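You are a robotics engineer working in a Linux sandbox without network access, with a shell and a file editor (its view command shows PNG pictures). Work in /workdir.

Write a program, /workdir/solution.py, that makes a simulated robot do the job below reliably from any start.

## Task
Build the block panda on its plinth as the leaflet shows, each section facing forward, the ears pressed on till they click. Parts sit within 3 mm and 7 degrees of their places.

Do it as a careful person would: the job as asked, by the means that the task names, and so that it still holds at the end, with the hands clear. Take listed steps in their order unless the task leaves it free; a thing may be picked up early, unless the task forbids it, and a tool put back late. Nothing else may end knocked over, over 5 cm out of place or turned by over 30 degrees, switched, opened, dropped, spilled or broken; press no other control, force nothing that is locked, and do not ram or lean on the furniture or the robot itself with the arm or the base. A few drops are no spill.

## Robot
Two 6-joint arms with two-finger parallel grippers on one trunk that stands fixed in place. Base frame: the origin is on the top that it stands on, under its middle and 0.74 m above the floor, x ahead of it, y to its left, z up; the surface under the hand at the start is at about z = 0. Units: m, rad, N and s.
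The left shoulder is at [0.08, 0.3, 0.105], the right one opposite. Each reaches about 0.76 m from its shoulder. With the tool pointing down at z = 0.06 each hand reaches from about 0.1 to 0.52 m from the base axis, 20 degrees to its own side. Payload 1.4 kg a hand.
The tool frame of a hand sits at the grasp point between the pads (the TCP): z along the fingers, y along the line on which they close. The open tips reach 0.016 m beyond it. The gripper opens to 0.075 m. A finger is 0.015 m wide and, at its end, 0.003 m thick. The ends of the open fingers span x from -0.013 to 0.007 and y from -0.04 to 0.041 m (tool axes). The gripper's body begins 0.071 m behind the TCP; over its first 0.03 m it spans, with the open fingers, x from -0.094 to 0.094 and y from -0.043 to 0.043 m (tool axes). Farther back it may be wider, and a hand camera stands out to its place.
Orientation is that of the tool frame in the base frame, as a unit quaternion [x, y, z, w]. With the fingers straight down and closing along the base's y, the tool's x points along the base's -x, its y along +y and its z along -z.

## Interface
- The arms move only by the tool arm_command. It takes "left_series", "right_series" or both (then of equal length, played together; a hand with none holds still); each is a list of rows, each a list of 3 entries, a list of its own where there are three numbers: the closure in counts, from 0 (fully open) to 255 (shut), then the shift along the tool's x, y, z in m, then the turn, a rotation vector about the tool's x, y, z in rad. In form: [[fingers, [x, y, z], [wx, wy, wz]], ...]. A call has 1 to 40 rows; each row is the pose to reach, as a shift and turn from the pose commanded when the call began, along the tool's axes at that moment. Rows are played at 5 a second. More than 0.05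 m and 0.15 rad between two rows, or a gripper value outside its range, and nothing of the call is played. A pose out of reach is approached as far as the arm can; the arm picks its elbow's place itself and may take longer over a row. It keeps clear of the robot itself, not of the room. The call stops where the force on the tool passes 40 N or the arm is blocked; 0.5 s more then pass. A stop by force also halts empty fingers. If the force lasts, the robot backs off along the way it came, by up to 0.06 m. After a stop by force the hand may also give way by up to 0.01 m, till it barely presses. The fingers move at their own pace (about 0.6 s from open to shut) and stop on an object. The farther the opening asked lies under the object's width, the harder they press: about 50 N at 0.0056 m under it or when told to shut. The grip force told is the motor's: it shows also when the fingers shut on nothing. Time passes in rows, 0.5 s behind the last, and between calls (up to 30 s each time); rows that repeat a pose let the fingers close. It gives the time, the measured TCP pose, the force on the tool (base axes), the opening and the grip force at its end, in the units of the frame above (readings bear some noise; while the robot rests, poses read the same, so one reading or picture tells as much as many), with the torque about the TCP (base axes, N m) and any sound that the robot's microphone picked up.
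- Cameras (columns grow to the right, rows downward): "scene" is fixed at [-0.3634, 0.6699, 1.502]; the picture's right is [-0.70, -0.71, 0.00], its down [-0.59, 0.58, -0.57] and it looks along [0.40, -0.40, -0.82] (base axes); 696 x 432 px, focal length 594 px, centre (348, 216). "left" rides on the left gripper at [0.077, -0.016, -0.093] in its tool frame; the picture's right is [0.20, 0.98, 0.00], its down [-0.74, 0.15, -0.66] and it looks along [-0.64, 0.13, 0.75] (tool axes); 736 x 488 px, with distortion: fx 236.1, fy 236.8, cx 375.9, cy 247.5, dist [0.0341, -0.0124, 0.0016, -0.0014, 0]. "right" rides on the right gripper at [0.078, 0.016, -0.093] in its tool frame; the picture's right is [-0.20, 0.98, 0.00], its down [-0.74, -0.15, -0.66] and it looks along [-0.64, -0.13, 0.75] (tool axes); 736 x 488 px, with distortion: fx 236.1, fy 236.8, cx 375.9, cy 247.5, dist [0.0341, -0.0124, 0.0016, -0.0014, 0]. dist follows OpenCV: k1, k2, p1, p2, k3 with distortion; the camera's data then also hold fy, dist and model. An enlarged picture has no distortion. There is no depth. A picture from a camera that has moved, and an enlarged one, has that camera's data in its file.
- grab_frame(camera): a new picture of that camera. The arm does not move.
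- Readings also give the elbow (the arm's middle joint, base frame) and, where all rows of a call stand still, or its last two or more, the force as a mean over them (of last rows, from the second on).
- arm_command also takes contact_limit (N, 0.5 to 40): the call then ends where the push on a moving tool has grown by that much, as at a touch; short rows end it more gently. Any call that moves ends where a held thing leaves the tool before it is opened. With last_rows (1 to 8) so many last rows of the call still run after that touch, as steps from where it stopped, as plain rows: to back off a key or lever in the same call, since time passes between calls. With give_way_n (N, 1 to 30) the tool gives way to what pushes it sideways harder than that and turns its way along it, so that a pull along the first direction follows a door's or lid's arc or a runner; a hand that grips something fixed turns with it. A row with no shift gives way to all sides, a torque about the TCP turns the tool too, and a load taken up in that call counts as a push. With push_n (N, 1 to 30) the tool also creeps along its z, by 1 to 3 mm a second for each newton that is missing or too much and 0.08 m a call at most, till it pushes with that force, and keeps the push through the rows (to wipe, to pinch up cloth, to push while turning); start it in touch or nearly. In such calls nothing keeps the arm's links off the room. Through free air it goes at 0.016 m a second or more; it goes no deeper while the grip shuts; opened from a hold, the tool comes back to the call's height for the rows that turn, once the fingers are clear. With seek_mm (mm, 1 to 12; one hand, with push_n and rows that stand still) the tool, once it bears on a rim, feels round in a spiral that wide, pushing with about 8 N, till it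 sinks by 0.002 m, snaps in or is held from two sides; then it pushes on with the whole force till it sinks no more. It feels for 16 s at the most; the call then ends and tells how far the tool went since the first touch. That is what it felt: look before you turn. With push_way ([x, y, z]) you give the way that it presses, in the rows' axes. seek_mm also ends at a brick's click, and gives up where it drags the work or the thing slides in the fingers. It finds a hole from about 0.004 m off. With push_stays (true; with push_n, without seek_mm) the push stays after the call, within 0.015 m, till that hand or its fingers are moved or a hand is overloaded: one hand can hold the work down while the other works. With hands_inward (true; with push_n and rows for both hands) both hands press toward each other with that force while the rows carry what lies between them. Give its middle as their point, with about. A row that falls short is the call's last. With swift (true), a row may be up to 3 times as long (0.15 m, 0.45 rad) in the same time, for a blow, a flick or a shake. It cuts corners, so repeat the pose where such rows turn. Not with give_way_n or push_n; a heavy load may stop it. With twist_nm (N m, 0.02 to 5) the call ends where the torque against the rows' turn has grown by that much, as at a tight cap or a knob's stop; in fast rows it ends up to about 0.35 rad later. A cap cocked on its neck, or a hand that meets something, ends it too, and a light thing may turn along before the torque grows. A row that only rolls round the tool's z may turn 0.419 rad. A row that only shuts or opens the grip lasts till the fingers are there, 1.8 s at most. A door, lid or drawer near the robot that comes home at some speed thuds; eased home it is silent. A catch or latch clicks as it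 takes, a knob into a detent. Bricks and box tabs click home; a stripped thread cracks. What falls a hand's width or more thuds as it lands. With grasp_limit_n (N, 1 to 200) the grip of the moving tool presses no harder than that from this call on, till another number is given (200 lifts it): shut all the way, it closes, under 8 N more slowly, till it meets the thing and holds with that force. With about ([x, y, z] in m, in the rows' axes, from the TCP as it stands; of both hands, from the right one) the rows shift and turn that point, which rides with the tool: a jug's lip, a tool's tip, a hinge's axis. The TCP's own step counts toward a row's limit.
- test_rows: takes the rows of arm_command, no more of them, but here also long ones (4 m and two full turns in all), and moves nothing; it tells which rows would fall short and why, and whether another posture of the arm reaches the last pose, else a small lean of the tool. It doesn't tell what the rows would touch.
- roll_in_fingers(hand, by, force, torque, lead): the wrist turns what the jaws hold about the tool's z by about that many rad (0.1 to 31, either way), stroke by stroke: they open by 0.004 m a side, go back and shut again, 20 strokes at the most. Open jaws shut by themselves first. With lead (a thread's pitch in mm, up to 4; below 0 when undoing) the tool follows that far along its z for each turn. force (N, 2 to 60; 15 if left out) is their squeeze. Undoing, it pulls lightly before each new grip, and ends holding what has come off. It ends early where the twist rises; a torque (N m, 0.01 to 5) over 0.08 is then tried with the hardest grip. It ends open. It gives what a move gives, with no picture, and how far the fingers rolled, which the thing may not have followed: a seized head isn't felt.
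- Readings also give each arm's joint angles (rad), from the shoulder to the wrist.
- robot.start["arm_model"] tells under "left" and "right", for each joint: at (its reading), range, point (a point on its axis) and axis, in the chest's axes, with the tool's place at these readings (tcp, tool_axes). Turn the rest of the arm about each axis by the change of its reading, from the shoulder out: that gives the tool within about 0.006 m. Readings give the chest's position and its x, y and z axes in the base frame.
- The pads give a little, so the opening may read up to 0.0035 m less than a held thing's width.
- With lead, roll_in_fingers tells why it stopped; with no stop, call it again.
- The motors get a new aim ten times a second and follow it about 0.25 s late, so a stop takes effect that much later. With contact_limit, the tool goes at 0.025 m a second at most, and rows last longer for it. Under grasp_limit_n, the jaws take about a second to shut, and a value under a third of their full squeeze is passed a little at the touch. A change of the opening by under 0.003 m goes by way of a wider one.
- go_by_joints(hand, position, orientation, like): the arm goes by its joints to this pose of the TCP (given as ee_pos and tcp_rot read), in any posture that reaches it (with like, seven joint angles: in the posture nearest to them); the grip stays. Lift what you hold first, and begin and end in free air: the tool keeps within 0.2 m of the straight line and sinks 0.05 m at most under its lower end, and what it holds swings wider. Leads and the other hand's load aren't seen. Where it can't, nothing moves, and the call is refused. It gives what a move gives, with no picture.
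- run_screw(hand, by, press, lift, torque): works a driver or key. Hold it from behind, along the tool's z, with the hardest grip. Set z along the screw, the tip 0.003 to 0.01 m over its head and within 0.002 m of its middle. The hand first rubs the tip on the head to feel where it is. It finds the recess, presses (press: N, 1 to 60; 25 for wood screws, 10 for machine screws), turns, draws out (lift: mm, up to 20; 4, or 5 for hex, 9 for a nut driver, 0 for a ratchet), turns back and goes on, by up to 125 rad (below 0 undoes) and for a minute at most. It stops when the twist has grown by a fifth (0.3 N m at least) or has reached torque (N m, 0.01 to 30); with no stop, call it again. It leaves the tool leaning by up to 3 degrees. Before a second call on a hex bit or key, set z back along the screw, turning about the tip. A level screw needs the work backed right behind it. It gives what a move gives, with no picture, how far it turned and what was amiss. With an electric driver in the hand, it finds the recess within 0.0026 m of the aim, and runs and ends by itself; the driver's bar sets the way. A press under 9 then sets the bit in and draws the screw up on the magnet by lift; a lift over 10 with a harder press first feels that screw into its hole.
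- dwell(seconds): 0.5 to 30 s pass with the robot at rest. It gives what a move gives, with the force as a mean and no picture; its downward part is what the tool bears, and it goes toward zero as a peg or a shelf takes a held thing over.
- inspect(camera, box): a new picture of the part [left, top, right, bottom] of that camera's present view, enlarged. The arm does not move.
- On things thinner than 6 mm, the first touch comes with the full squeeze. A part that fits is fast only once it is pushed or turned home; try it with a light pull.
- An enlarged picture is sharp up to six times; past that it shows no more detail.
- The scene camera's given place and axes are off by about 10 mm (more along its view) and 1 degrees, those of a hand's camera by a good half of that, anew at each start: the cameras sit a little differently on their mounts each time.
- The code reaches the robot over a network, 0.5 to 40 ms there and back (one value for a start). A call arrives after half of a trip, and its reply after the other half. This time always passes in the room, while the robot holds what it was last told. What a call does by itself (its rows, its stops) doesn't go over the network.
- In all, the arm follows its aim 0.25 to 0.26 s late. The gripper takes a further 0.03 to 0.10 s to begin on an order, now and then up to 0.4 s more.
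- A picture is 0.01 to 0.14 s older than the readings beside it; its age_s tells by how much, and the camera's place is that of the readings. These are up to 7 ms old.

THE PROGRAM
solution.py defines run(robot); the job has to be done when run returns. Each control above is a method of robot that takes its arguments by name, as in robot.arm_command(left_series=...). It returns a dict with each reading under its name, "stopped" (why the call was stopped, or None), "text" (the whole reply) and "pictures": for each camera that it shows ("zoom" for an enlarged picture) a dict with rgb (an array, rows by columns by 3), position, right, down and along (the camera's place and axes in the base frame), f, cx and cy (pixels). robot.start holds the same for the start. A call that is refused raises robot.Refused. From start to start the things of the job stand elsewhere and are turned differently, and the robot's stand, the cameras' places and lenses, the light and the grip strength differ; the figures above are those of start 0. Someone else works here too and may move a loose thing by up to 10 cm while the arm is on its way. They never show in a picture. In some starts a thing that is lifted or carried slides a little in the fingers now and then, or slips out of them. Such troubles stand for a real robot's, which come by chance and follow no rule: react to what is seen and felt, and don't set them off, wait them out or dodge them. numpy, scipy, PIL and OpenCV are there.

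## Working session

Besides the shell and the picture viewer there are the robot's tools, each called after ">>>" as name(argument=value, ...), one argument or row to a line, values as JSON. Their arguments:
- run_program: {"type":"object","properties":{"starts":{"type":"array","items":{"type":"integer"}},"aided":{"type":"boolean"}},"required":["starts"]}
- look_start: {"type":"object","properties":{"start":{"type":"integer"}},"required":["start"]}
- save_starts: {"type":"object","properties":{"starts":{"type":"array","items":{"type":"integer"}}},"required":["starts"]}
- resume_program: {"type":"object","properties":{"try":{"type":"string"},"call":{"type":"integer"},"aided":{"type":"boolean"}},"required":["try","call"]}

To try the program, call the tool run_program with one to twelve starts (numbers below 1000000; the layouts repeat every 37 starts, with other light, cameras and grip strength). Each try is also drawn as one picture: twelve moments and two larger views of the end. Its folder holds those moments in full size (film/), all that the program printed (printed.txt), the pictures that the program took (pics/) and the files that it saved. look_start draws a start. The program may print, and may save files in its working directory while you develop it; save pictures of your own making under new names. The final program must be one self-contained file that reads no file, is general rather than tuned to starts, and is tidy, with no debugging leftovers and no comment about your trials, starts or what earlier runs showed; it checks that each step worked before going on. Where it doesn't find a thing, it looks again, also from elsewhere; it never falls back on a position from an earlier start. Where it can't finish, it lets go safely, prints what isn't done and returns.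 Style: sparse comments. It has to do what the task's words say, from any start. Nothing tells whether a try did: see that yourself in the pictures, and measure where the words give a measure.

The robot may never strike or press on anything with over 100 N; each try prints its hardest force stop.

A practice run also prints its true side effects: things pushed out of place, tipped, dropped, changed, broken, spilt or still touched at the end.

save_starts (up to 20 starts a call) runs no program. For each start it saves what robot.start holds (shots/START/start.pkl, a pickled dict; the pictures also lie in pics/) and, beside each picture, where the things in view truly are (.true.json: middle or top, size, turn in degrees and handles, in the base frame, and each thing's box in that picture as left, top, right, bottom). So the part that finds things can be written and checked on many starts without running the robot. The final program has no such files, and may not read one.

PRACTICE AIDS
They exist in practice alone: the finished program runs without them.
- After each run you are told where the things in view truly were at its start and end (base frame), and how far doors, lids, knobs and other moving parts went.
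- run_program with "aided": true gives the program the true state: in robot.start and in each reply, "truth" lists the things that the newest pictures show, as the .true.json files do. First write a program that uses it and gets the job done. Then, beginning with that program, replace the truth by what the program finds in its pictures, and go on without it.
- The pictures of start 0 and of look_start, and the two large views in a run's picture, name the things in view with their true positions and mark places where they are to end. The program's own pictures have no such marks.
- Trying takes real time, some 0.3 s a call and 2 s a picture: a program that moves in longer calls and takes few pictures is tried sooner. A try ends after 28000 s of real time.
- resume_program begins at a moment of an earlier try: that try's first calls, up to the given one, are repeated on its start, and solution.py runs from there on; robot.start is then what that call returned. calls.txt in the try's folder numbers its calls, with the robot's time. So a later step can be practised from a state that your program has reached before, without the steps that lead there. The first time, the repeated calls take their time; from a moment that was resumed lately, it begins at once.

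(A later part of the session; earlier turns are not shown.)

```bash
cd /workdir; cat src/c_arm.py src/g_arm.py
```

```text
# ---------------------------------------------------------------- the arms

HANDS = ('left', 'right')
SIDE = {'left': 1, 'right': -1}
DOWN = np.diag([-1., 1, -1, 1])
JOINT_LOW = np.array([-2.583, -1.536, .035, -1.536, .035, -2.059])
JOINT_HIGH = np.array([3.019, 2.059, 3.054, 1.536, 3.107, 2.059])
UPPER_ARM, FOREARM, WRIST, TOOL, CRANK = .264, (.245, .06), .0735, .1668, .044


def links(hand, q):
    """The frames of the six links, then that of the tool."""
    s = SIDE[hand]
    steps = [shift(.06, .3 * s) @ turn(2, -s * q[0]), shift(.02, 0, .105) @ turn(1, q[1]),
             shift(z=UPPER_ARM) @ turn(1, q[2] - np.pi / 2), shift(FOREARM[0], 0, FOREARM[1]) @ turn(1, q[3] - np.pi / 2),
             shift(z=-WRIST) @ turn(0, s * (q[4] - np.pi / 2)), turn(2, s * q[5]), shift(-CRANK, 0, -TOOL) @ DOWN]
    return list(itertools.accumulate(steps, np.matmul))


def joints_for(hand, M):
    """Joint angles for one tool pose or an array of them; NaN where it is too far."""
    s = SIDE[hand]
    x, z = M[..., :3, 0], M[..., :3, 2]
    w = M[..., :3, 3] - CRANK * x - TOOL * z - [.06, .3 * s, 0]
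    pan = np.arctan2(w[..., 1], w[..., 0])
    c, n = np.cos(pan), np.sin(pan)
    (zr, zs), (xr, xs) = [(v[..., 0] * c + v[..., 1] * n, v[..., 1] * c - v[..., 0] * n) for v in (z, x)]
    pitch, yaw = np.arctan2(-zr, -z[..., 2]), np.arcsin(np.clip(zs, -1, 1))
    u = np.hypot(w[..., 0], w[..., 1]) + WRIST * np.sin(pitch) - .02
    v = w[..., 2] + WRIST * np.cos(pitch) - .105
    d = np.hypot(u, v)
    cos = (UPPER_ARM ** 2 + d * d - norm(FOREARM) ** 2) / (2 * UPPER_ARM * d)
    lean = np.arctan2(u, v) - np.arccos(np.where(d < UPPER_ARM + norm(FOREARM), np.clip(cos, -1, 1), np.nan))
    dip = np.arctan2(FOREARM[1], FOREARM[0]) - np.arctan2(v - UPPER_ARM * np.cos(lean), u - UPPER_ARM * np.sin(lean))
    ahead, up = xr * np.cos(pitch) - x[..., 2] * np.sin(pitch), xr * np.sin(pitch) + x[..., 2] * np.cos(pitch)
    roll = np.arctan2(-xs * np.cos(yaw) - up * np.sin(yaw), -ahead)
    return np.stack([-s * pan, lean, dip - lean + np.pi / 2, pitch - dip + np.pi / 2, np.pi / 2 + s * yaw, s * roll], -1)


# A finger in cross sections: z, x from, x to, thickness.
FINGER = np.array([[16, -5.5, 5, 1.7], [14, -8, 6, 2.2], [-12, -32, 6, 6.5], [-32, -51, 6, 15],
                   [-45, -68, 6, 20.5], [-56, -94, 6, 25], [-72, -94, 6, 25]]) * MM
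WIDEST = 75 * MM


def finger_shape(side):
    shape = Shape()
    rings = np.array([[[b, 0, z], [b, side * t, z], [a, side * t, z], [a, 0, z]][::side] for z, a, b, t in FINGER])
    shape.add(rings[0], BLACK, 0, rings[0, 0])
    for level, (hi, lo) in enumerate(zip(rings, rings[1:])):
        for i in range(4):
            shape.add([lo[i - 1], lo[i], hi[i], hi[i - 1]], BLACK, 2 + i, hi[0])
    shape.boxes.append([rings.min((0, 1)), rings.max((0, 1))])
    return shape.finish()


FINGERS = {side: finger_shape(side) for side in (1, -1)}


def fingers(gap):
    return [(FINGERS[side], shift(y=side * gap / 2)) for side in FINGERS]
# ---------------------------------------------------------------- driving an arm

class Trouble(Exception):
    """A step has not worked as it should."""


class Moved(Trouble):
    """Loose parts are not where the plan took them to be."""


class Lost(Trouble):
    """The plinth is not where it was."""


class Arm(Chain):
    def __init__(self, robot, hand):
        super().__init__(hand)
        self.robot, self.counts, self.gains, self.clicked = robot, 0, np.ones(3), False
        self.take_in(robot.start)
        picture = robot.start['pictures'][hand]
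        self.K = self.view_of(picture, HERE).K
        self.size = np.array(picture['rgb'].shape[1::-1])
        axes = Rotation.from_matrix(np.c_[picture['right'], picture['down'], picture['along']]).as_matrix()
        self.mount = self.fitted_mount = inv(self.tool()) @ frame(picture['position'], axes)

    def call(self, control, **arguments):
        try:
            reply = getattr(self.robot, control)(**arguments)
        except self.robot.Refused as refusal:
            raise Trouble(f'the robot refused a call ({refusal})') from refusal
        self.clicked |= any(sound in str(reply.get('heard')) for sound in ('snap', 'click'))
        return reply

    def take_in(self, reply):
        self.reply = reply
        self.reading = np.delete(reply[self.hand + '_joint angles'], 2)
        self.q, self.gap = self.reading + self.offsets, reply[self.hand + '_finger_gap']

    def camera(self, reading=None):
        return self.tool((self.reading if reading is None else reading) + self.offsets) @ self.mount

    def rows(self, path):
        back = inv(self.tool(self.reading))
        steps = [back @ self.tool(q - self.offsets) for q in path]
        return [[self.counts, M[:3, 3].tolist(), rotvec(M).tolist()] for M in steps]

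    def may_reach(self, q):
        """Whether the robot, which keeps clear of its own body, lets the arm take that posture."""
        if self.clear(q, WIDEST, np.array(STAND[1:])) > .025:
            return True
        above = np.array([q[0], -.2, 1.8, .9, np.pi / 2, q[5]])
        rows = self.rows([*np.linspace(self.q, above, 6)[1:], *np.linspace(above, q, 7)[1:]])
        text = self.call('test_rows', **{self.hand + '_series': rows})['text']
        return 'no clear posture' not in text or 'other arm' in text

    def play(self, path, **options):
        """Plays one row for each set of joint angles; tells why it was stopped, if it was."""
        while len(path):
            rows = list(itertools.takewhile(lambda row: norm(row[2]) < 2.8, self.rows(path[:40])))
            self.take_in(self.call('arm_command', **{self.hand + '_series': rows}, **options))
            if self.reply['stopped']:
                return self.reply['stopped']
            path = path[len(rows):]
            if len(path):
                path = self.eased(path[:1])[:-1] + path
        return None

    def eased(self, points):
        """Rows along straight lines of the joints, easing in and out of each."""
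        path = [self.q]
        for q in points:
            start = path[-1]
            poses = [self.tool(p) for p in np.linspace(start, q, 9)]
            pace = max(max(norm(d[:3]) / .045, norm(d[3:]) / .135) for d in map(offset, poses, poses[1:]))
            n = int(8 * pace) + 3
            speed = np.minimum(np.minimum(np.arange(1, n + 1), np.arange(n, 0, -1)), 2)
            path += [start + (q - start) * share for share in np.cumsum(speed) / speed.sum()]
        return path[1:]

    def line(self, M, pivot=None, step=12 * MM, **options):
        """Goes straight to a near pose, as far as it can be reached."""
        start = self.tool()
        d = offset(start, M)
        n = int(max(norm(d[:3]) / step, norm(d[3:]) / .06)) + 1
        path = [self.solve(nudge(start, d * k / n), pivot)[0] for k in range(1, n + 1)]
        path = list(itertools.takewhile(lambda q: q is not None, path))
        if not path or norm(d[:3]) > .15:
            return 'out of reach'
        return self.play(path + path[-1:], **options)

    def open_to(self, gap):
        self.counts = int(np.clip(round(255 * (1 - gap / WIDEST)), 0, 255))

    def opening(self):
        return WIDEST * (1 - self.counts / 255)

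    def set_fingers(self, gap):
        self.open_to(gap)
        self.play([self.q] * 3)

    def view_of(self, picture, pose):
        K = np.array([[picture['f'], 0, picture['cx']], [0, picture.get('fy', picture['f']), picture['cy']], [0, 0, 1]])
        rgb = np.clip(picture['rgb'] * np.float32(self.gains), 0, 255)
        view = View(rgb.astype(np.float32), K, pose)
        if np.any(picture.get('dist', 0)):
            view.rgb, view.valid = (cv2.undistort(a, K, np.array(picture['dist'])) for a in (view.rgb, view.valid))
        return view

    def shoot(self, points=None):
        """A whole picture, or one enlarged around these points."""
        if points is None:
            return self.view_of(self.call('grab_frame', camera=self.hand)['pictures'][self.hand], self.camera())
        X = apply(inv(self.camera()), points) @ self.K.T
        uv = np.clip(X[:, :2] / np.maximum(X[:, 2:], .01), 0, self.size)
        return self.enlarge((uv.min(0) + uv.max(0)) / 2, np.clip((np.ptp(uv, axis=0) / self.size).max(), 1 / 6, .9))

    def enlarge(self, middle, share):
        size = self.size * share
        corner = np.clip(middle - size / 2, 0, self.size - size)
        reply = self.call('inspect', camera=self.hand, box=[int(v) for v in (*corner, *corner + size)])
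        return self.view_of(reply['pictures']['zoom'], self.camera())

    def hide_hand(self, view, bodies=()):
        """Masks what the hand hides."""
        tool = view.pose @ inv(self.mount)
        d = Drawing(view, [(s, tool @ M) for s, M in fingers(self.gap)] + list(bodies), False)
        hidden = np.isin(d.body, (0, 1))[d.face] | view.cover([solid(tool, (-.094, -.052, -.1), (.008, .052, -.062))])
        view.valid = view.valid * ~grown(hidden, view.K[0, 0] * .014)
        return view

    def find_mount(self, views):
        """Where the camera truly sits, from the open fingers in pictures with different backgrounds."""
        view = View(np.max([v.rgb for v in views], 0), views[0].K, self.mount)
        tips = np.array([0, 0, .016])
        small = view.scaled(.25)
        dark = np.float32(np.clip(4.45 - colour_features(small.rgb)[..., 0], -.4, .4))[..., None] * np.ones(6, np.float32)
        way = unit(tips - self.mount[:3, 3])
        trials = []
        for depth in (-.012, -.006, 0, .006, .012):
            score, uv = slide(small, dark, [(s, frame(way * depth) @ M) for s, M in fingers(self.gap)], 22)
            ray = unit(small.rays(small.project(tips) + uv))
            trials.append((score, self.mount[:3, 3] + ray * (norm(tips - self.mount[:3, 3]) + depth)))
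        hand = Rigid(frame(max(trials, key=lambda t: t[0])[1]), [(s, frame(-tips) @ M) for s, M in fingers(self.gap)],
                     spread(6, .4))
        view.valid[int(view.project([.006, 0, -.028])[1]):] = 0
        align(view, [hand], [], [(k, blur, False, False, 1) for k, blur in
                                 ((.25, 2), (.25, 2), (.25, 1.5), (.5, 2), (.5, 1.5), (1, 1.5), (1, 1))])
        self.mount = self.fitted_mount = frame(tips) @ inv(hand.pose) @ self.mount


Sighting = collections.namedtuple('Sighting', 'arm reading thing relative weight')
JOINT_AXES = [(2, -1), (1, 0), (1, 0), (1, 0), (0, 1), (2, 1)]


def cross_matrix(v):
    return np.cross(np.eye(3), v)


def sighting(arm, thing, rigid, camera):
    """A thing's pose as seen from the camera, weighted by the fit and by how loosely the arm holds its pose."""
    lever = np.block([[np.eye(3), -cross_matrix(rigid.pose[:3, 3] - camera[:3, 3])], [np.zeros((3, 3)), np.eye(3)]])
    variance = 4 * np.linalg.inv(rigid.seen + spread(30, 10)) + lever @ np.linalg.inv(spread(1.5, .3)) @ lever.T
    return Sighting(arm, arm.reading, thing, inv(camera) @ rigid.pose, np.linalg.inv(variance))


def calibrate(arms, sightings, level_of):
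    """Finds the joints' zero offsets and the things' poses that agree best with all sightings."""
    things = list(dict.fromkeys(s.thing for s in sightings))
    n = 12 * len(arms)
    for _ in range(5):
        H, g = np.zeros((n + 6 * len(things),) * 2), np.zeros(n + 6 * len(things))

        def add(columns, J, weight, error, robust=True):
            if robust:
                weight = weight / (1 + error @ weight @ error / 20)
            H[np.ix_(columns, columns)] += J.T @ weight @ J
            g[columns] -= J.T @ weight @ error

        for k, arm in enumerate(arms):
            add(12 * k + np.arange(6), np.eye(6), np.eye(6) / (2.5 * DEG) ** 2, arm.offsets, False)
            add(12 * k + np.arange(6, 12), np.eye(6), spread(.15, .5), offset(HERE, arm.mount @ inv(arm.fitted_mount)), False)
        for k, thing in enumerate(things):
            level, doubt = level_of(thing)
            error = [0, 0, thing.pose[2, 3] - level, *np.cross([0, 0, 1], thing.pose[:3, 2])]
            add(n + 6 * k + np.arange(6), np.eye(6), spread([1e4, 1e4, doubt], [.5, .5, 1e4]) * thing.upright(), np.array(error))
        for s in sightings:
            L = links(s.arm.hand, s.reading + s.arm.offsets)
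            seen = L[-1] @ s.arm.mount @ s.relative
            axes = [M[:3, a] * (sign * SIDE[s.arm.hand] or 1) for M, (a, sign) in zip(L, JOINT_AXES)] + list(L[-1][:3, :3].T)
            turns = [np.r_[np.cross(a, seen[:3, 3] - M[:3, 3]), a] for a, M in zip(axes, L + [L[-1]] * 2)]
            J = np.c_[np.array(turns[:6]).T, np.r_[L[-1][:3, :3], np.zeros((3, 3))], np.array(turns[6:]).T, -np.eye(6)]
            add(np.r_[12 * arms.index(s.arm) + np.arange(12), n + 6 * things.index(s.thing) + np.arange(6)],
                J, s.weight, offset(s.thing.pose, seen))
        step = np.linalg.solve(H, g)
        for arm, d in zip(arms, step[:n].reshape(-1, 12)):
            arm.offsets = arm.offsets + d[:6]
            arm.mount, arm.q = nudge(HERE, d[6:]) @ arm.mount, arm.reading + arm.offsets
        for thing, d in zip(things, step[n:].reshape(-1, 6)):
            thing.pose = nudge(thing.pose, d)
```

```bash
cd /workdir; cat src/e_room.py
```

```text
# ---------------------------------------------------------------- keeping clear

def balls(points, radius):
    points = np.reshape(points, (-1, 3))
    return np.c_[points, np.full(len(points), radius)]


def moved(M, B):
    P = apply(M, B[:, :3])
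    return np.concatenate([P, np.broadcast_to(B[:, 3:], P.shape[:-1] + (1,))], -1)


def finger_balls():
    out = []
    for z in np.array([16, 11, 5, -1, -7, -13, -21, -30, -39, -48, -56, -70]) * MM:
        a, b, t = [np.interp(-z, -FINGER[:, 0], column) for column in FINGER.T[1:]]
        step = 7 * MM + (16 * MM - z) / 10
        out += [balls([[x, t, z] for x in spaced(a, b, step)], (16 * MM - z) / 40),
                balls([[x, 0, z] for x in spaced(a, b, 2.5 * step)], 0)]
    return np.concatenate(out)


FINGER_BALLS = finger_balls()
BODY_BALLS = np.r_[balls([[x, y, -.082] for x in spaced(-.084, -.004, .02) for y in spaced(-.04, .04, .02)], .018),
                   balls(spaced([-.044, 0, -.115], [-.044, 0, -.175], .02), .038), balls([-.08, 0, -.115], .028)]
CAMERA_BALLS = np.r_[balls([.085, -.017, -.102], .02), balls(spaced([-.01, 0, -.117], [.07, -.015, -.107], .012), .01)]
LINK_BALLS = {1: balls(spaced([0, 0, 0], [0, 0, UPPER_ARM], .04), .045),
              2: np.r_[balls(spaced([.04, 0, .05], [FOREARM[0], 0, FOREARM[1]], .035), .045), balls([0, 0, 0], .055)],
              3: balls([[0, 0, -.035], [0, 0, -WRIST], [.06, 0, -WRIST]], .045)}


def hand_balls(hand, gap):
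    finger = FINGER_BALLS + [0, gap / 2, 0, 0]
    return np.r_[finger, finger * [1, -1, 1, 1], BODY_BALLS, CAMERA_BALLS * [1, SIDE[hand], 1, 1]]


@functools.lru_cache(None)
def part_balls(shape):
    return balls(np.r_[skin(shape.lo, shape.hi, .012), shape.pegs + [0, 0, PEG_HEIGHT]], 1 * MM)


def solid(pose, lo, hi, rounding=0.):
    """A rounded box as one row: axes, middle, half size, rounding."""
    lo, hi = np.array(lo, float), np.array(hi, float)
    return np.r_[pose[:3, :3].ravel(), apply(pose, (lo + hi) / 2), (hi - lo) / 2, rounding]


def solids(shape, pose):
    return [solid(pose, lo, hi, RIB * (k < len(shape.boxes)) / 2) for k, (lo, hi) in enumerate(shape.hull)]


def box_distance(P, S):
    """From each of the points to each of the solids."""
    R = S[:, :9].reshape(-1, 3, 3)
    d = abs(P @ R - S[:, None, 9:12] @ R) - S[:, None, 12:15]
    return np.sqrt((np.maximum(d, 0) ** 2).sum(2)) + np.minimum(d.max(2), 0) - S[:, 15:]


def clearance(B, S, enough=.03):
    """How far a set of balls, or each of an array of such sets, is from the solids."""
    flat = B.reshape(-1, 4)
    out = np.full(len(flat), enough)
    lo, hi = flat[:, :3].min(0), flat[:, :3].max(0)
    reach = flat[:, 3].max() + enough
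    half = (abs(S[:, :9]).reshape(-1, 3, 3) @ S[:, 12:15, None])[..., 0] + S[:, 15:] + reach
    near = ((S[:, 9:12] + half > lo) & (S[:, 9:12] - half < hi)).all(1)
    if len(flat) < 1000:
        if near.any():
            out = np.minimum(out, box_distance(flat[:, :3], S[near]).min(0) - flat[:, 3])
    else:
        x, y, z, r = np.ascontiguousarray(flat.T)
        for s, h in zip(S[near], half[near] - reach + enough):
            k = np.flatnonzero((z - r < s[11] + h[2]) & (abs(x - s[9]) - r < h[0]) & (abs(y - s[10]) - r < h[1]))
            out[k] = np.minimum(out[k], box_distance(flat[k, :3], s[None])[0] - r[k])
    return out.reshape(B.shape[:-1]).min(-1)


HERE = np.eye(4)
STAND = [solid(HERE, (-2, -2, -1), (2, 2, 0)),
         solid(HERE, (-.012, -.012, -.1), (.012, .012, .06), .038), solid(HERE, (-.1, 0, .1), (0, 0, .7), .025),
         *[solid(shift(.06, y), *box) for y in (.3, -.3) for box in
           [((-.037, -.101, 0), (.037, .101, .012)), ((0, 0, .012), (0, 0, .1), .058)]]]
MAT_SIZE = np.array([.308, .778, .009])
RIM_WIDTH, RIM_HEIGHT, MAT_TO_WALL = 6 * MM, 13 * MM, .41
LEAFLET_WIDTH, LEAFLET_LENGTH, LEAFLET_LEAN = .42, .3, 25 * DEG
GRID_STEP = 5 * MM
GRID = np.stack(np.meshgrid(spaced(-.1, .75, GRID_STEP), spaced(-.8, .85, GRID_STEP), 0, indexing='ij'), -1)[:, :, 0]


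def mat_solids(pose):
    w, d = MAT_SIZE[:2] / 2
    rims = [solid(pose @ turn(2, k * np.pi / 2), (a, -b - RIM_WIDTH, 0), (a + RIM_WIDTH, b + RIM_WIDTH, RIM_HEIGHT))
            for k, (a, b) in enumerate([(w, d), (d, w)] * 2)]
    return rims + [solid(pose, (-w, -d, 0), (w, d, MAT_SIZE[2])), solid(pose, (MAT_TO_WALL, -2, 0), (1, 2, 2))]


def leaflet_solids(pose, extra=0.):
    """The leaflet's frame lies at the middle of its foot, with x to its back."""
    w = LEAFLET_WIDTH / 2 + extra
    return [solid(pose @ turn(1, LEAFLET_LEAN), (0, -w, 0), (.01, w, LEAFLET_LENGTH), 3 * MM),
            solid(pose, (0, -w, 0), (.19, w, .006)), solid(pose, (.08, -w, 0), (.19, w, .17))]


class Thing:
    def __init__(self, kind, pose):
        self.kind, self.shape, self.pose = kind, SHAPES[kind], pose
        self.step, self.lead, self.looks = None, 0, 0

    def middle(self):
        return apply(self.pose, self.shape.middle)

    def body(self):
        return self.shape, self.pose

    def upright(self):
        return self.pose[2, 2] > .8

    def overlaps(self, other):
        inner = skin(self.shape.lo + 5 * MM, self.shape.hi - 5 * MM, .008)
        inner = inner[box_distance(inner, np.array(solids(self.shape, HERE))).min(0) < -4 * MM]
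        return clearance(balls(apply(self.pose, inner), 0), np.array(solids(*other.body()))) < -2 * MM


def lying(shape, way):
    """The pose of a part turned that way, resting on the ground with its middle over the origin."""
    M = way @ frame(-shape.middle)
    return shift(z=-apply(M, shape.corners)[:, 2].min()) @ M


def settled(shape, pose):
    """The pose into which a part falls that is let go with an edge on the ground."""
    P = apply(pose, shape.corners)
    return about(P[P[:, 2].argmin()], swing(nearest_axis(pose, UP), UP)) @ pose


def widened(S, margin):
    return np.array(S) + np.eye(16)[15] * margin


class Room:
    """What is known to stand on the table."""

    def __init__(self):
        self.things, self.held = [], []
        self.plinth = self.mat = self.leaflet = None
        self.floor = np.zeros(GRID.shape[:2])

    def obstacles(self, without=(), extra=()):
        out = STAND + list(extra)
        if self.mat is not None:
            out += mat_solids(self.mat)
        out += leaflet_solids(shift(.46), .6) if self.leaflet is None else leaflet_solids(self.leaflet)
        return np.array(out + [s for t in self.things if t not in without for s in solids(t.shape, t.pose)])

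    def level(self, point):
        """The height of the surface under the point."""
        on_mat = self.mat is not None and (abs(apply(inv(self.mat), point))[:2] < MAT_SIZE[:2] / 2).all()
        tops = [apply(t.pose, hi)[2] for t in self.built().values() if t.pose[2, 3] < point[2] + .015
                for lo, hi in t.shape.boxes if (abs(apply(inv(t.pose), point) - (lo + hi) / 2) < (hi - lo) / 2)[:2].all()]
        return max([MAT_SIZE[2] * on_mat] + tops)

    def built(self):
        return {t.step: t for t in self.things if t.step is not None}

    def loose(self, kind=None):
        return [t for t in self.things if t.step is None and kind in (None, t.kind)]

    def place(self, n):
        return self.plinth.pose @ STEPS[n].place

    def move_stack(self, pose):
        self.plinth.pose = pose
        for n, thing in self.built().items():
            thing.pose = self.place(n)

    def seen_free(self, point):
        """Whether the ground has been seen around there."""
        i, j = np.round((point[:2] - GRID[0, 0, :2]) / GRID_STEP).astype(int)
        return (self.floor[i - 8:i + 9, j - 8:j + 9] > 0).mean() > .8


PARKED = np.array([-.7, -.9, 2.1, .9, np.pi / 2, 0])


class Chain:
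    """An arm's geometry. Its joint angles are the true ones: the readings plus the zero offsets."""

    def __init__(self, hand):
        self.hand, self.offsets = hand, np.zeros(6)
        self.q = PARKED
        self.gap, self.other = WIDEST, None

    def tool(self, q=None):
        return links(self.hand, self.q if q is None else q)[-1]

    def slack(self, q):
        """How far the joints are from their limits, and the elbow from being straight."""
        r = q - self.offsets
        return np.nan_to_num(np.minimum(np.minimum(r - JOINT_LOW, JOINT_HIGH - r).min(-1), (q[..., 2] - .4) / 2), nan=-9)

    def lean(self, q):
        return np.maximum(np.nan_to_num(q[..., 3]) - self.offsets[3] - JOINT_HIGH[3] + .01, 0)

    def solve(self, M, pivot=None):
        """Joints for the pose, leaning outward about the pivot as far as the wrist's limit asks; and that lean."""
        pivot, total = M[:3, 3] if pivot is None else pivot, 0
        for _ in range(12):
            q = joints_for(self.hand, M)
            over = self.lean(q)
            if over < 2e-3:
                break
            pan = -SIDE[self.hand] * q[0]
            M = about(pivot, np.array([np.sin(pan), -np.cos(pan), 0]) * over * .7) @ M
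            total += over * .7
        return (q if self.slack(q) > 0 else None), total

    def body(self, q, gap, load=None):
        L = links(self.hand, q)
        hand = hand_balls(self.hand, gap)
        return moved(L[-1], hand if load is None else np.r_[hand, load]), [moved(L[k], b) for k, b in LINK_BALLS.items()]

    def outline(self, q=None):
        """The whole arm as a few solids."""
        L = links(self.hand, self.q if q is None else q)
        return [solid(L[1], (0, 0, 0), (0, 0, UPPER_ARM), .05), solid(L[2], (0, 0, .02), (FOREARM[0], 0, FOREARM[1]), .045),
                solid(L[3], (0, 0, -WRIST), (.06, 0, 0), .045), solid(L[6], (-.08, -.04, -.18), (.085, .04, 0), .025)]

    def surroundings(self, room, without=()):
        """The obstacles, with the other arm at its rest."""
        return room.obstacles(without, widened(self.other.outline(PARKED), .015))

    def clear(self, q, gap, S, load=None):
        hand, (upper, *rest) = self.body(q, gap, load)
        own = solid(links(self.hand, q)[1], (0, 0, 0), (0, 0, UPPER_ARM), .048)
        return min(clearance(hand, np.r_[S, [own]]), clearance(np.concatenate([upper[4:], *rest]), S))
```

```bash
cd /workdir; cat src/f_plan.py
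```

```text
# ---------------------------------------------------------------- planning

PAD = np.array([-1, 0, 9]) * MM
HOVER = 24 * MM
HEADROOM = .12
HOLD = np.dtype([('pose', float, (4, 4)), ('width', float), ('cost', float)])
Plan = collections.namedtuple('Plan', 'thing arm hold care goal final cost')
# The play between an open finger and the part, the margin to other things, how far a part may lean
# as it is put on, and whether the pads may meet it askew.
Care = collections.namedtuple('Care', 'play margin lean askew')
CARES = [Care(4.5 * MM, 2.5 * MM, 1 * DEG, False), Care(3 * MM, 1.2 * MM, 4 * DEG, False),
         Care(3 * MM, 1.5 * MM, 4 * DEG, True), Care(2.2 * MM, 0, 8 * DEG, False), Care(2.2 * MM, -1 * MM, 8 * DEG, True)]


def holds_of(poses, widths):
    holds = np.zeros(len(poses), HOLD)
    holds['pose'], holds['width'] = poses, widths
    return holds


def spans(shape, G, points):
    """Where lines along the closing axis, through these points of the tool, enter and leave the part."""
    way = G[:, None, :3, 1] + 1e-12
    start = apply(G, points)
    enter, leave = np.full(start.shape[:2], 1.), np.full(start.shape[:2], -1.)
    for lo, hi in shape.boxes:
        a, b = (lo - start) / way, (hi - start) / way
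        a, b = np.minimum(a, b).max(2), np.maximum(a, b).min(2)
        enter, leave = np.where(a < b, np.minimum(enter, a), enter), np.where(a < b, np.maximum(leave, b), leave)
    return enter, leave


@functools.lru_cache(None)
def grasps(shape, askew=False):
    """Tool poses in the part's frame at which both pads meet it, and the width between the pads."""
    def stations(k):
        inner = shape.middle[k] + np.arange(-24, 25, 8) * MM
        ends = [e for d in (3.5 * MM, 6 * MM, 12 * MM) for e in (shape.lo[k] + d, shape.hi[k] - d)]
        every = np.unique(np.round(np.r_[inner, ends], 5))
        return every[abs(every - shape.middle[k]) < 25 * MM]

    if askew:
        rng = np.random.default_rng(0)
        G = rng.choice(grasps(shape)['pose'], 120000)
        way, angle = rng.uniform(0, 2 * np.pi, len(G)), rng.uniform(6, 32, len(G)) * DEG
        skew = np.tile(frame(PAD), (len(G), 1, 1))
        skew[:, :3, :3] = Rotation.from_rotvec(np.c_[np.cos(way), 0 * way, np.sin(way)] * angle[:, None]).as_matrix()
        skew[:, :3, 3] += rng.uniform(-4, 4, (len(G), 3)) * MM
        G = G @ skew @ frame(-PAD)
        enter, leave = spans(shape, G, np.array([[0, 0, 12], [-5, 0, 15], [5, 0, 15], [5, 0, 0], [-20, 0, 0]]) * MM)
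        lo, hi = enter.min(1), leave.max(1)
        keep = (enter[:, 0] < lo + 7 * MM) & (leave[:, 0] > hi - 7 * MM) & (hi - lo < 66 * MM)
    else:
        G = np.array([frame(np.roll([0, *spot], k), np.roll(np.diag([sign, sign, 1]), k - 1, 0)) for k in range(3)
                      for spot in itertools.product(stations((k + 1) % 3), stations((k + 2) % 3)) for sign in (1, -1)])
        enter, leave = spans(shape, G, corners((-3 * MM,) * 3, (3 * MM,) * 3) * [1, 0, 1])
        lo, hi = enter.min(1), leave.max(1)
        keep = (np.ptp(enter, axis=1) < 1e-6) & (np.ptp(leave, axis=1) < 1e-6) & (lo < hi) & (hi - lo < 60 * MM)
    G, lo, hi = G[keep], lo[keep], hi[keep]
    G[:, :3, 3] += G[:, :3, 1] * ((lo + hi) / 2)[:, None]
    if askew:
        holds = holds_of(G, np.ceil((hi - lo) / (2 * MM)) * 2 * MM)
        holds['cost'] = angle[keep] / (6 * DEG)
        return holds
    spins = np.array([turn(1, a) for a in np.arange(0, 360, 6) * DEG]) @ frame(-PAD)
    return holds_of((G[:, None] @ spins).reshape(-1, 4, 4), np.repeat(np.round(hi - lo, 5), len(spins)))


def varied(holds, count):
    """The cheapest holds, with those of a direction that is already among them put further back."""
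    holds = holds[np.argsort(holds['cost'])]
    used, rank = collections.Counter(), []
    for cost, key in zip(holds['cost'], map(tuple, np.round(holds['pose'][:, :3, 1:3] * 3).reshape(-1, 6))):
        rank.append(cost + .7 * used[key])
        used[key] += 1
    return holds[np.argsort(rank)[:count]]


def tilt_of(M):
    """How far the tool is tilted from straight down, counted positive with the camera on the low side."""
    return np.arctan2(-M[..., 2, 0], -M[..., 2, 2])


def rise_above(shape, pose, tool):
    """The lift that takes the finger tips well over the part."""
    return apply(pose, shape.corners)[:, 2].max() - tool[2, 3] + 30 * MM


def rated(holds, shape, pose):
    """Holds near the part's middle, deep enough and with the camera looking past it, are the best."""
    holds = holds.copy()
    M = pose @ holds['pose']
    pad = apply(M, PAD[None])[:, 0]
    aside = pad - apply(pose, shape.middle)
    depth = apply(pose, corners(shape.lo, shape.hi))[:, 2].max() - pad[:, 2]
    holds['cost'] += norm(aside[:, :2]) / (12 * MM) + 3 * np.exp(-depth / (5 * MM)) + (tilt_of(M) / DEG - 18) ** 2 / 600
    return holds


def face_down(pose):
    """The way in which the part lies, squared up."""
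    up = nearest_axis(HERE, pose[2, :3])
    return turn(0, np.pi) if up[2] < 0 else frame(R=rot(swing(up, UP)))


def quarter_turns(thing, care):
    """Ways to let go of a tipped part so that it ends on a better face, each with the holds that can turn it there."""
    shape, size, up = thing.shape, thing.shape.hi - thing.shape.lo, thing.pose[2, :3]
    faces = [UP] if up[2] > -.7 else [np.array(v, float) for v in ((1, 0, 0), (-1, 0, 0), (0, -1, 0))]
    holds, out = grasps(shape), []
    holds = holds[(abs(up @ holds['pose'][:, :3, 1].T) < .3) & (up @ holds['pose'][:, :3, 2].T < -.3)]
    for share, face in itertools.product((.3, .6), faces):
        back = unit(up - face * (up @ face))
        lean = min(share * np.arctan2(abs(size @ back), abs(size @ face)), 28 * DEG)
        way = frame(R=rot(swing(face * np.cos(lean) + back * np.sin(lean), UP)))
        fit = holds[abs(face @ holds['pose'][:, :3, 1].T) < .3]
        for pose in (lying(shape, frame(R=thing.pose[:3, :3])), lying(shape, way)):
            rows = (pose @ fit['pose'])[:, 2]
            B = hand_balls('left', .05)
            fit = fit[(rows[:, :3] @ B[:, :3].T + rows[:, 3:] - B[:, 3]).min(1) > care.margin + 2 * MM]
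        out += [(way, fit)] * (len(fit) > 0)
    return out


class Planner:
    def __init__(self, room, arms):
        self.room, self.arms = room, arms
        self.rng, self.failures = np.random.default_rng(0), []

    def sift(self, arm, thing, pose, holds, care, final=False, without=()):
        """Those holds with which the arm can have the part at that pose, with the cost of it added."""
        M = pose @ holds['pose']
        k = (abs(M[:, 2, 1]) < .6) & (M[:, 2, 2] < -.3)
        holds, M = holds[k], M[k]
        low, high = (joints_for(arm.hand, shift(z=z) @ M) for z in (6 * MM, HOVER))
        lean = arm.lean(low) * .7
        low[:, 3] = high[:, 3] = np.minimum(low[:, 3], 1)
        slack = np.minimum(arm.slack(low), arm.slack(high))
        k = (slack > 3 * DEG) & (lean <= care.lean * final)
        holds, M = holds[k], M[k]
        holds['cost'] += lean[k] / DEG + 6 * np.exp(-slack[k] / (6 * DEG))
        for failed in (pose for who, pose in self.failures if who is arm):
            holds['cost'] += 5 * np.exp(-(norm(M[:, :3, 3] - failed[:3, 3]) / .025) ** 2 - 4 * ((M - failed) ** 2).sum((1, 2)))
        S = arm.surroundings(self.room, (thing, *without))
        free = np.zeros(len(M))
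        for width in np.unique(holds['width']):
            B = hand_balls(arm.hand, width + 2 * care.play)
            same = np.flatnonzero(holds['width'] == width)
            for sample in (B[::-9], B):
                if len(same):
                    free[same] = clearance(moved(M[same], sample), S, 8 * MM)
                    same = same[free[same] > care.margin]
        holds['cost'] += 6 * np.exp(-free / (2.5 * MM))
        holds, M = holds[free > care.margin], M[free > care.margin]
        if len(M):
            holds['cost'] += 4 * np.exp(-clearance(moved(M, hand_balls(arm.hand, .06)[::5]), np.array(STAND[1:]), .06) / .015)
        if final and len(M):
            eyes, middle = apply(M, CAMERA_BALLS[:1, :3] * [1, SIDE[arm.hand], 1]), apply(pose, thing.shape.middle)
            lines = middle + (eyes - middle) * np.linspace(.1, .8, 12)[:, None]
            holds['cost'] += 5 * (clearance(np.pad(lines, ((0, 0), (0, 0), (0, 1))), S) < 0)
        return holds

    def passes(self, arm, thing, pose, hold, care, without=()):
        """Whether the open hand can go straight down to that hold, and up from it."""
        S, own = arm.surroundings(self.room, (thing, *without)), np.array(solids(thing.shape, pose))
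        tool, gap = pose @ hold['pose'], hold['width'] + 2 * care.play
        for z in spaced(0, rise_above(thing.shape, pose, tool), 12 * MM):
            q, lean = arm.solve(shift(z=z) @ tool)
            if q is None or lean > care.lean + z * 4 or arm.clear(q, gap, S) < care.margin - .3 * MM:
                return False
            if clearance(arm.body(q, gap)[0], own) < care.play / 2 - 1 * MM:
                return False
        return arm.may_reach(arm.solve(tool)[0])

    def usable(self, thing, poses, care, final=False, without=(), holds=None, count=40):
        """For each arm that has any, the best holds of the part at one of these poses."""
        holds = grasps(thing.shape, care.askew and not final) if holds is None else holds
        found = collections.defaultdict(list)
        for arm, pose in itertools.product(self.arms, poses):
            ranked = varied(rated(self.sift(arm, thing, pose, holds, care, final, without), thing.shape, pose), 80)
            found[arm] += itertools.islice((h for h in ranked if self.passes(arm, thing, pose, h, care, without)), count)
        return {arm: np.array(holds) for arm, holds in found.items() if holds}

    def direct(self, thing, goals, care):
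        """The best way to one of the goals with a single grasp."""
        plans = []
        for arm in self.arms if not care.askew else ():
            takes = self.sift(arm, thing, thing.pose, grasps(thing.shape), care)
            for goal in goals:
                holds = varied(rated(self.sift(arm, thing, goal, takes, care, True), thing.shape, goal), 100)
                plans += [Plan(thing, arm, h, care, goal, True, h['cost']) for h in holds]
        return next((p for p in sorted(plans, key=lambda p: p.cost)
                     if all(self.passes(p.arm, thing, M, p.hold, care) for M in (thing.pose, p.goal))), None)

    def resting_places(self, thing, way, avoid):
        """Poses of the part, turned that way, in free spots of the table: the roomy and near ones first."""
        shape = thing.shape
        spots = [(x, y, self.room.level((x, y, 0))) for x in spaced(.08, .48, .02) for y in spaced(-.5, .6, .02)]
        turns = np.array([turn(2, a) @ lying(shape, way) for a in np.arange(0, 360, 30) * DEG])
        poses = (np.reshape([frame(p) for p in spots if self.room.seen_free(p)], (-1, 1, 4, 4)) @ turns).reshape(-1, 4, 4)
        if not len(poses):
            return poses, np.zeros(0)
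        B = moved(poses, balls(skin(shape.lo, shape.hi, .024), 0))
        B[..., 2] = 12 * MM
        S = self.room.obstacles([thing], [*avoid, *widened(STAND[1:], .035)])
        free = clearance(B, S[S[:, 11] + abs(S[:, 6:9] * S[:, 12:15]).sum(1) + S[:, 15] > 11 * MM], .04)
        cost = 2 * np.exp(-(free - .01) / .012) + norm(poses[:, :3, 3] - thing.middle()) / .25 + self.rng.random(len(free))
        order = np.argsort(cost)
        order = order[free[order] > .012]
        return poses[order], cost[order]

    def set_aside(self, thing, care, takes, leaves=None, way=HERE, avoid=()):
        """A move by one of the takes to a free spot at which one of the leaves, if they are given, can be had."""
        needs = [takes] if leaves is None else [leaves, takes]
        if not all(needs):
            return None
        poses, costs = self.resting_places(thing, way, avoid)
        for sets in needs:
            reach = np.any([arm.slack(joints_for(arm.hand, poses @ G)) > 10 * DEG
                            for arm, holds in sets.items() for G in varied(holds, 12)['pose']], 0)
            poses, costs = poses[reach], costs[reach]

        def best_at(pose, sets):
            ranked = sorted(((h['cost'], arm, h) for arm, holds in sets.items()
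                             for h in self.sift(arm, thing, pose, holds, care)), key=lambda r: r[0])
            return next((r for r in ranked[:8] if self.passes(r[1], thing, pose, r[2], care)), None)

        plans = []
        for pose, cost in zip(poses[:400], costs):
            best = list(itertools.takewhile(bool, (best_at(pose, sets) for sets in needs)))
            if len(best) == len(needs):
                plans.append(Plan(thing, *best[-1][1:], care, pose, False, cost + sum(b[0] for b in best)))
            if len(plans) == 10:
                break
        return min(plans, key=lambda p: p.cost, default=None)

    def by_table(self, thing, goals, care):
        """A move to a free spot from which one of the goals can then be reached."""
        takes = self.usable(thing, [thing.pose], care)
        return takes and self.set_aside(thing, care, takes, self.usable(thing, goals, care, True))

    def righting(self, thing, care):
        """A move that turns a tipped part by a quarter toward upright, or else takes it to where that can be done."""
        turns = quarter_turns(thing, care)
        for way, holds in turns:
            plan = self.set_aside(thing, care, self.usable(thing, [thing.pose], care, holds=holds), way=way)
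            if plan:
                return plan
        takes = turns and self.usable(thing, [thing.pose], care)
        return takes and self.set_aside(thing, care, takes, dict.fromkeys(self.arms, varied(turns[-1][1], 40)), face_down(thing.pose))

    def clearing(self, thing, care, depth=2):
        """A move that takes away a neighbour which is in the way of every grasp."""
        def free(without):
            return self.usable(thing, [thing.pose], care, without=without, count=1)

        near = sorted((t for t in self.room.loose() if t is not thing), key=lambda t: norm(t.middle() - thing.middle()))[:4]
        if free([]) or not free(near):
            return None
        avoid = [solid(frame(thing.middle()), (0, 0, -.1), (0, 0, .1), .14)]
        for group in filter(free, [*itertools.combinations(near, 1), *itertools.combinations(near, 2), near]):
            for other in group:
                plan = self.set_aside(other, care, self.usable(other, [other.pose], care), None, face_down(other.pose), avoid)
                plan = plan or depth > 1 and self.clearing(other, care, depth - 1)
                if plan:
                    return plan
        return None

    def next_move(self, parts, goals):
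        """The next move toward having one of these parts at one of the goals."""
        for care in CARES:
            for way in (lambda t: self.direct(t, goals, care),
                        lambda t: self.by_table(t, goals, care) if t.upright() else self.righting(t, care),
                        lambda t: self.clearing(t, care)):
                plans = list(filter(None, map(way, parts)))
                if plans:
                    return min(plans, key=lambda p: p.cost)
        return None

    def route(self, arm, goal, gap, load=None, without=()):
        """Joint angles to pass through, on straight lines, on the way to the goal."""
        S = self.room.obstacles(without, arm.other.outline())
        ends = [arm.q, goal]
        tight = [arm.clear(q, gap, S, load) for q in ends]
        places = [arm.tool(q)[:3, 3] for q in ends]

        def passable(a, b, margin):
            points = spaced(a, b, 2.5 * DEG)
            for q in points[np.argsort(np.arange(len(points)) * .618 % 1)]:
                p = arm.tool(q)[:3, 3]
                need = min([margin] + [c - 1.5 * MM + norm(p - e) * margin * 6 for c, e in zip(tight, places)])
                height = min([HEADROOM] + [e[2] + (norm((p - e)[:2]) - .02) * margin * 150 for e in places])
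                if p[2] < height or arm.clear(q, gap, S, load) < need:
                    return False
            return True

        nodes = list(ends)
        for q, z in itertools.product(ends, (.025, .05, .09, .14, .2)):
            M = arm.tool(q)
            inward = unit([.06, .3 * SIDE[arm.hand], 0] - M[:3, 3] * [1, 1, 0])
            nodes += [arm.solve(frame(inward * z * k + [0, 0, z]) @ M)[0] for k in (0, .6)]
        nodes = [q for q in nodes if q is not None]
        for more, margin in ((0, .016), (30, .014), (0, .008), (60, .003)):
            known = {}
            for _ in range(more):
                q = ends[0] + self.rng.random() * (ends[1] - ends[0]) + self.rng.normal(size=6) * .35
                q[1:3] = self.rng.uniform([-.9, 1.5], [.3, 2.1])
                if arm.slack(q) > 0 and arm.clear(q, gap, S, load) > .02:
                    nodes.append(q)
            Q = np.array(nodes)
            length = norm((Q[:, None] - Q) * [1, 1.5, 1.5, .7, .5, .3]) + .15
            for _ in range(400):
                for (i, j), ok in known.items():
                    if not ok:
                        length[i, j] = length[j, i] = 0
                before = dijkstra(length, indices=0, return_predecessors=True)[1]
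                if before[1] < 0:
                    break
                path = [1]
                while path[0]:
                    path.insert(0, before[path[0]])
                for edge in map(tuple, map(sorted, zip(path, path[1:]))):
                    if edge not in known:
                        known[edge] = passable(*Q[list(edge)], margin)
                    if not known[edge]:
                        break
                else:
                    return Q[path[1:]]
        return None
```

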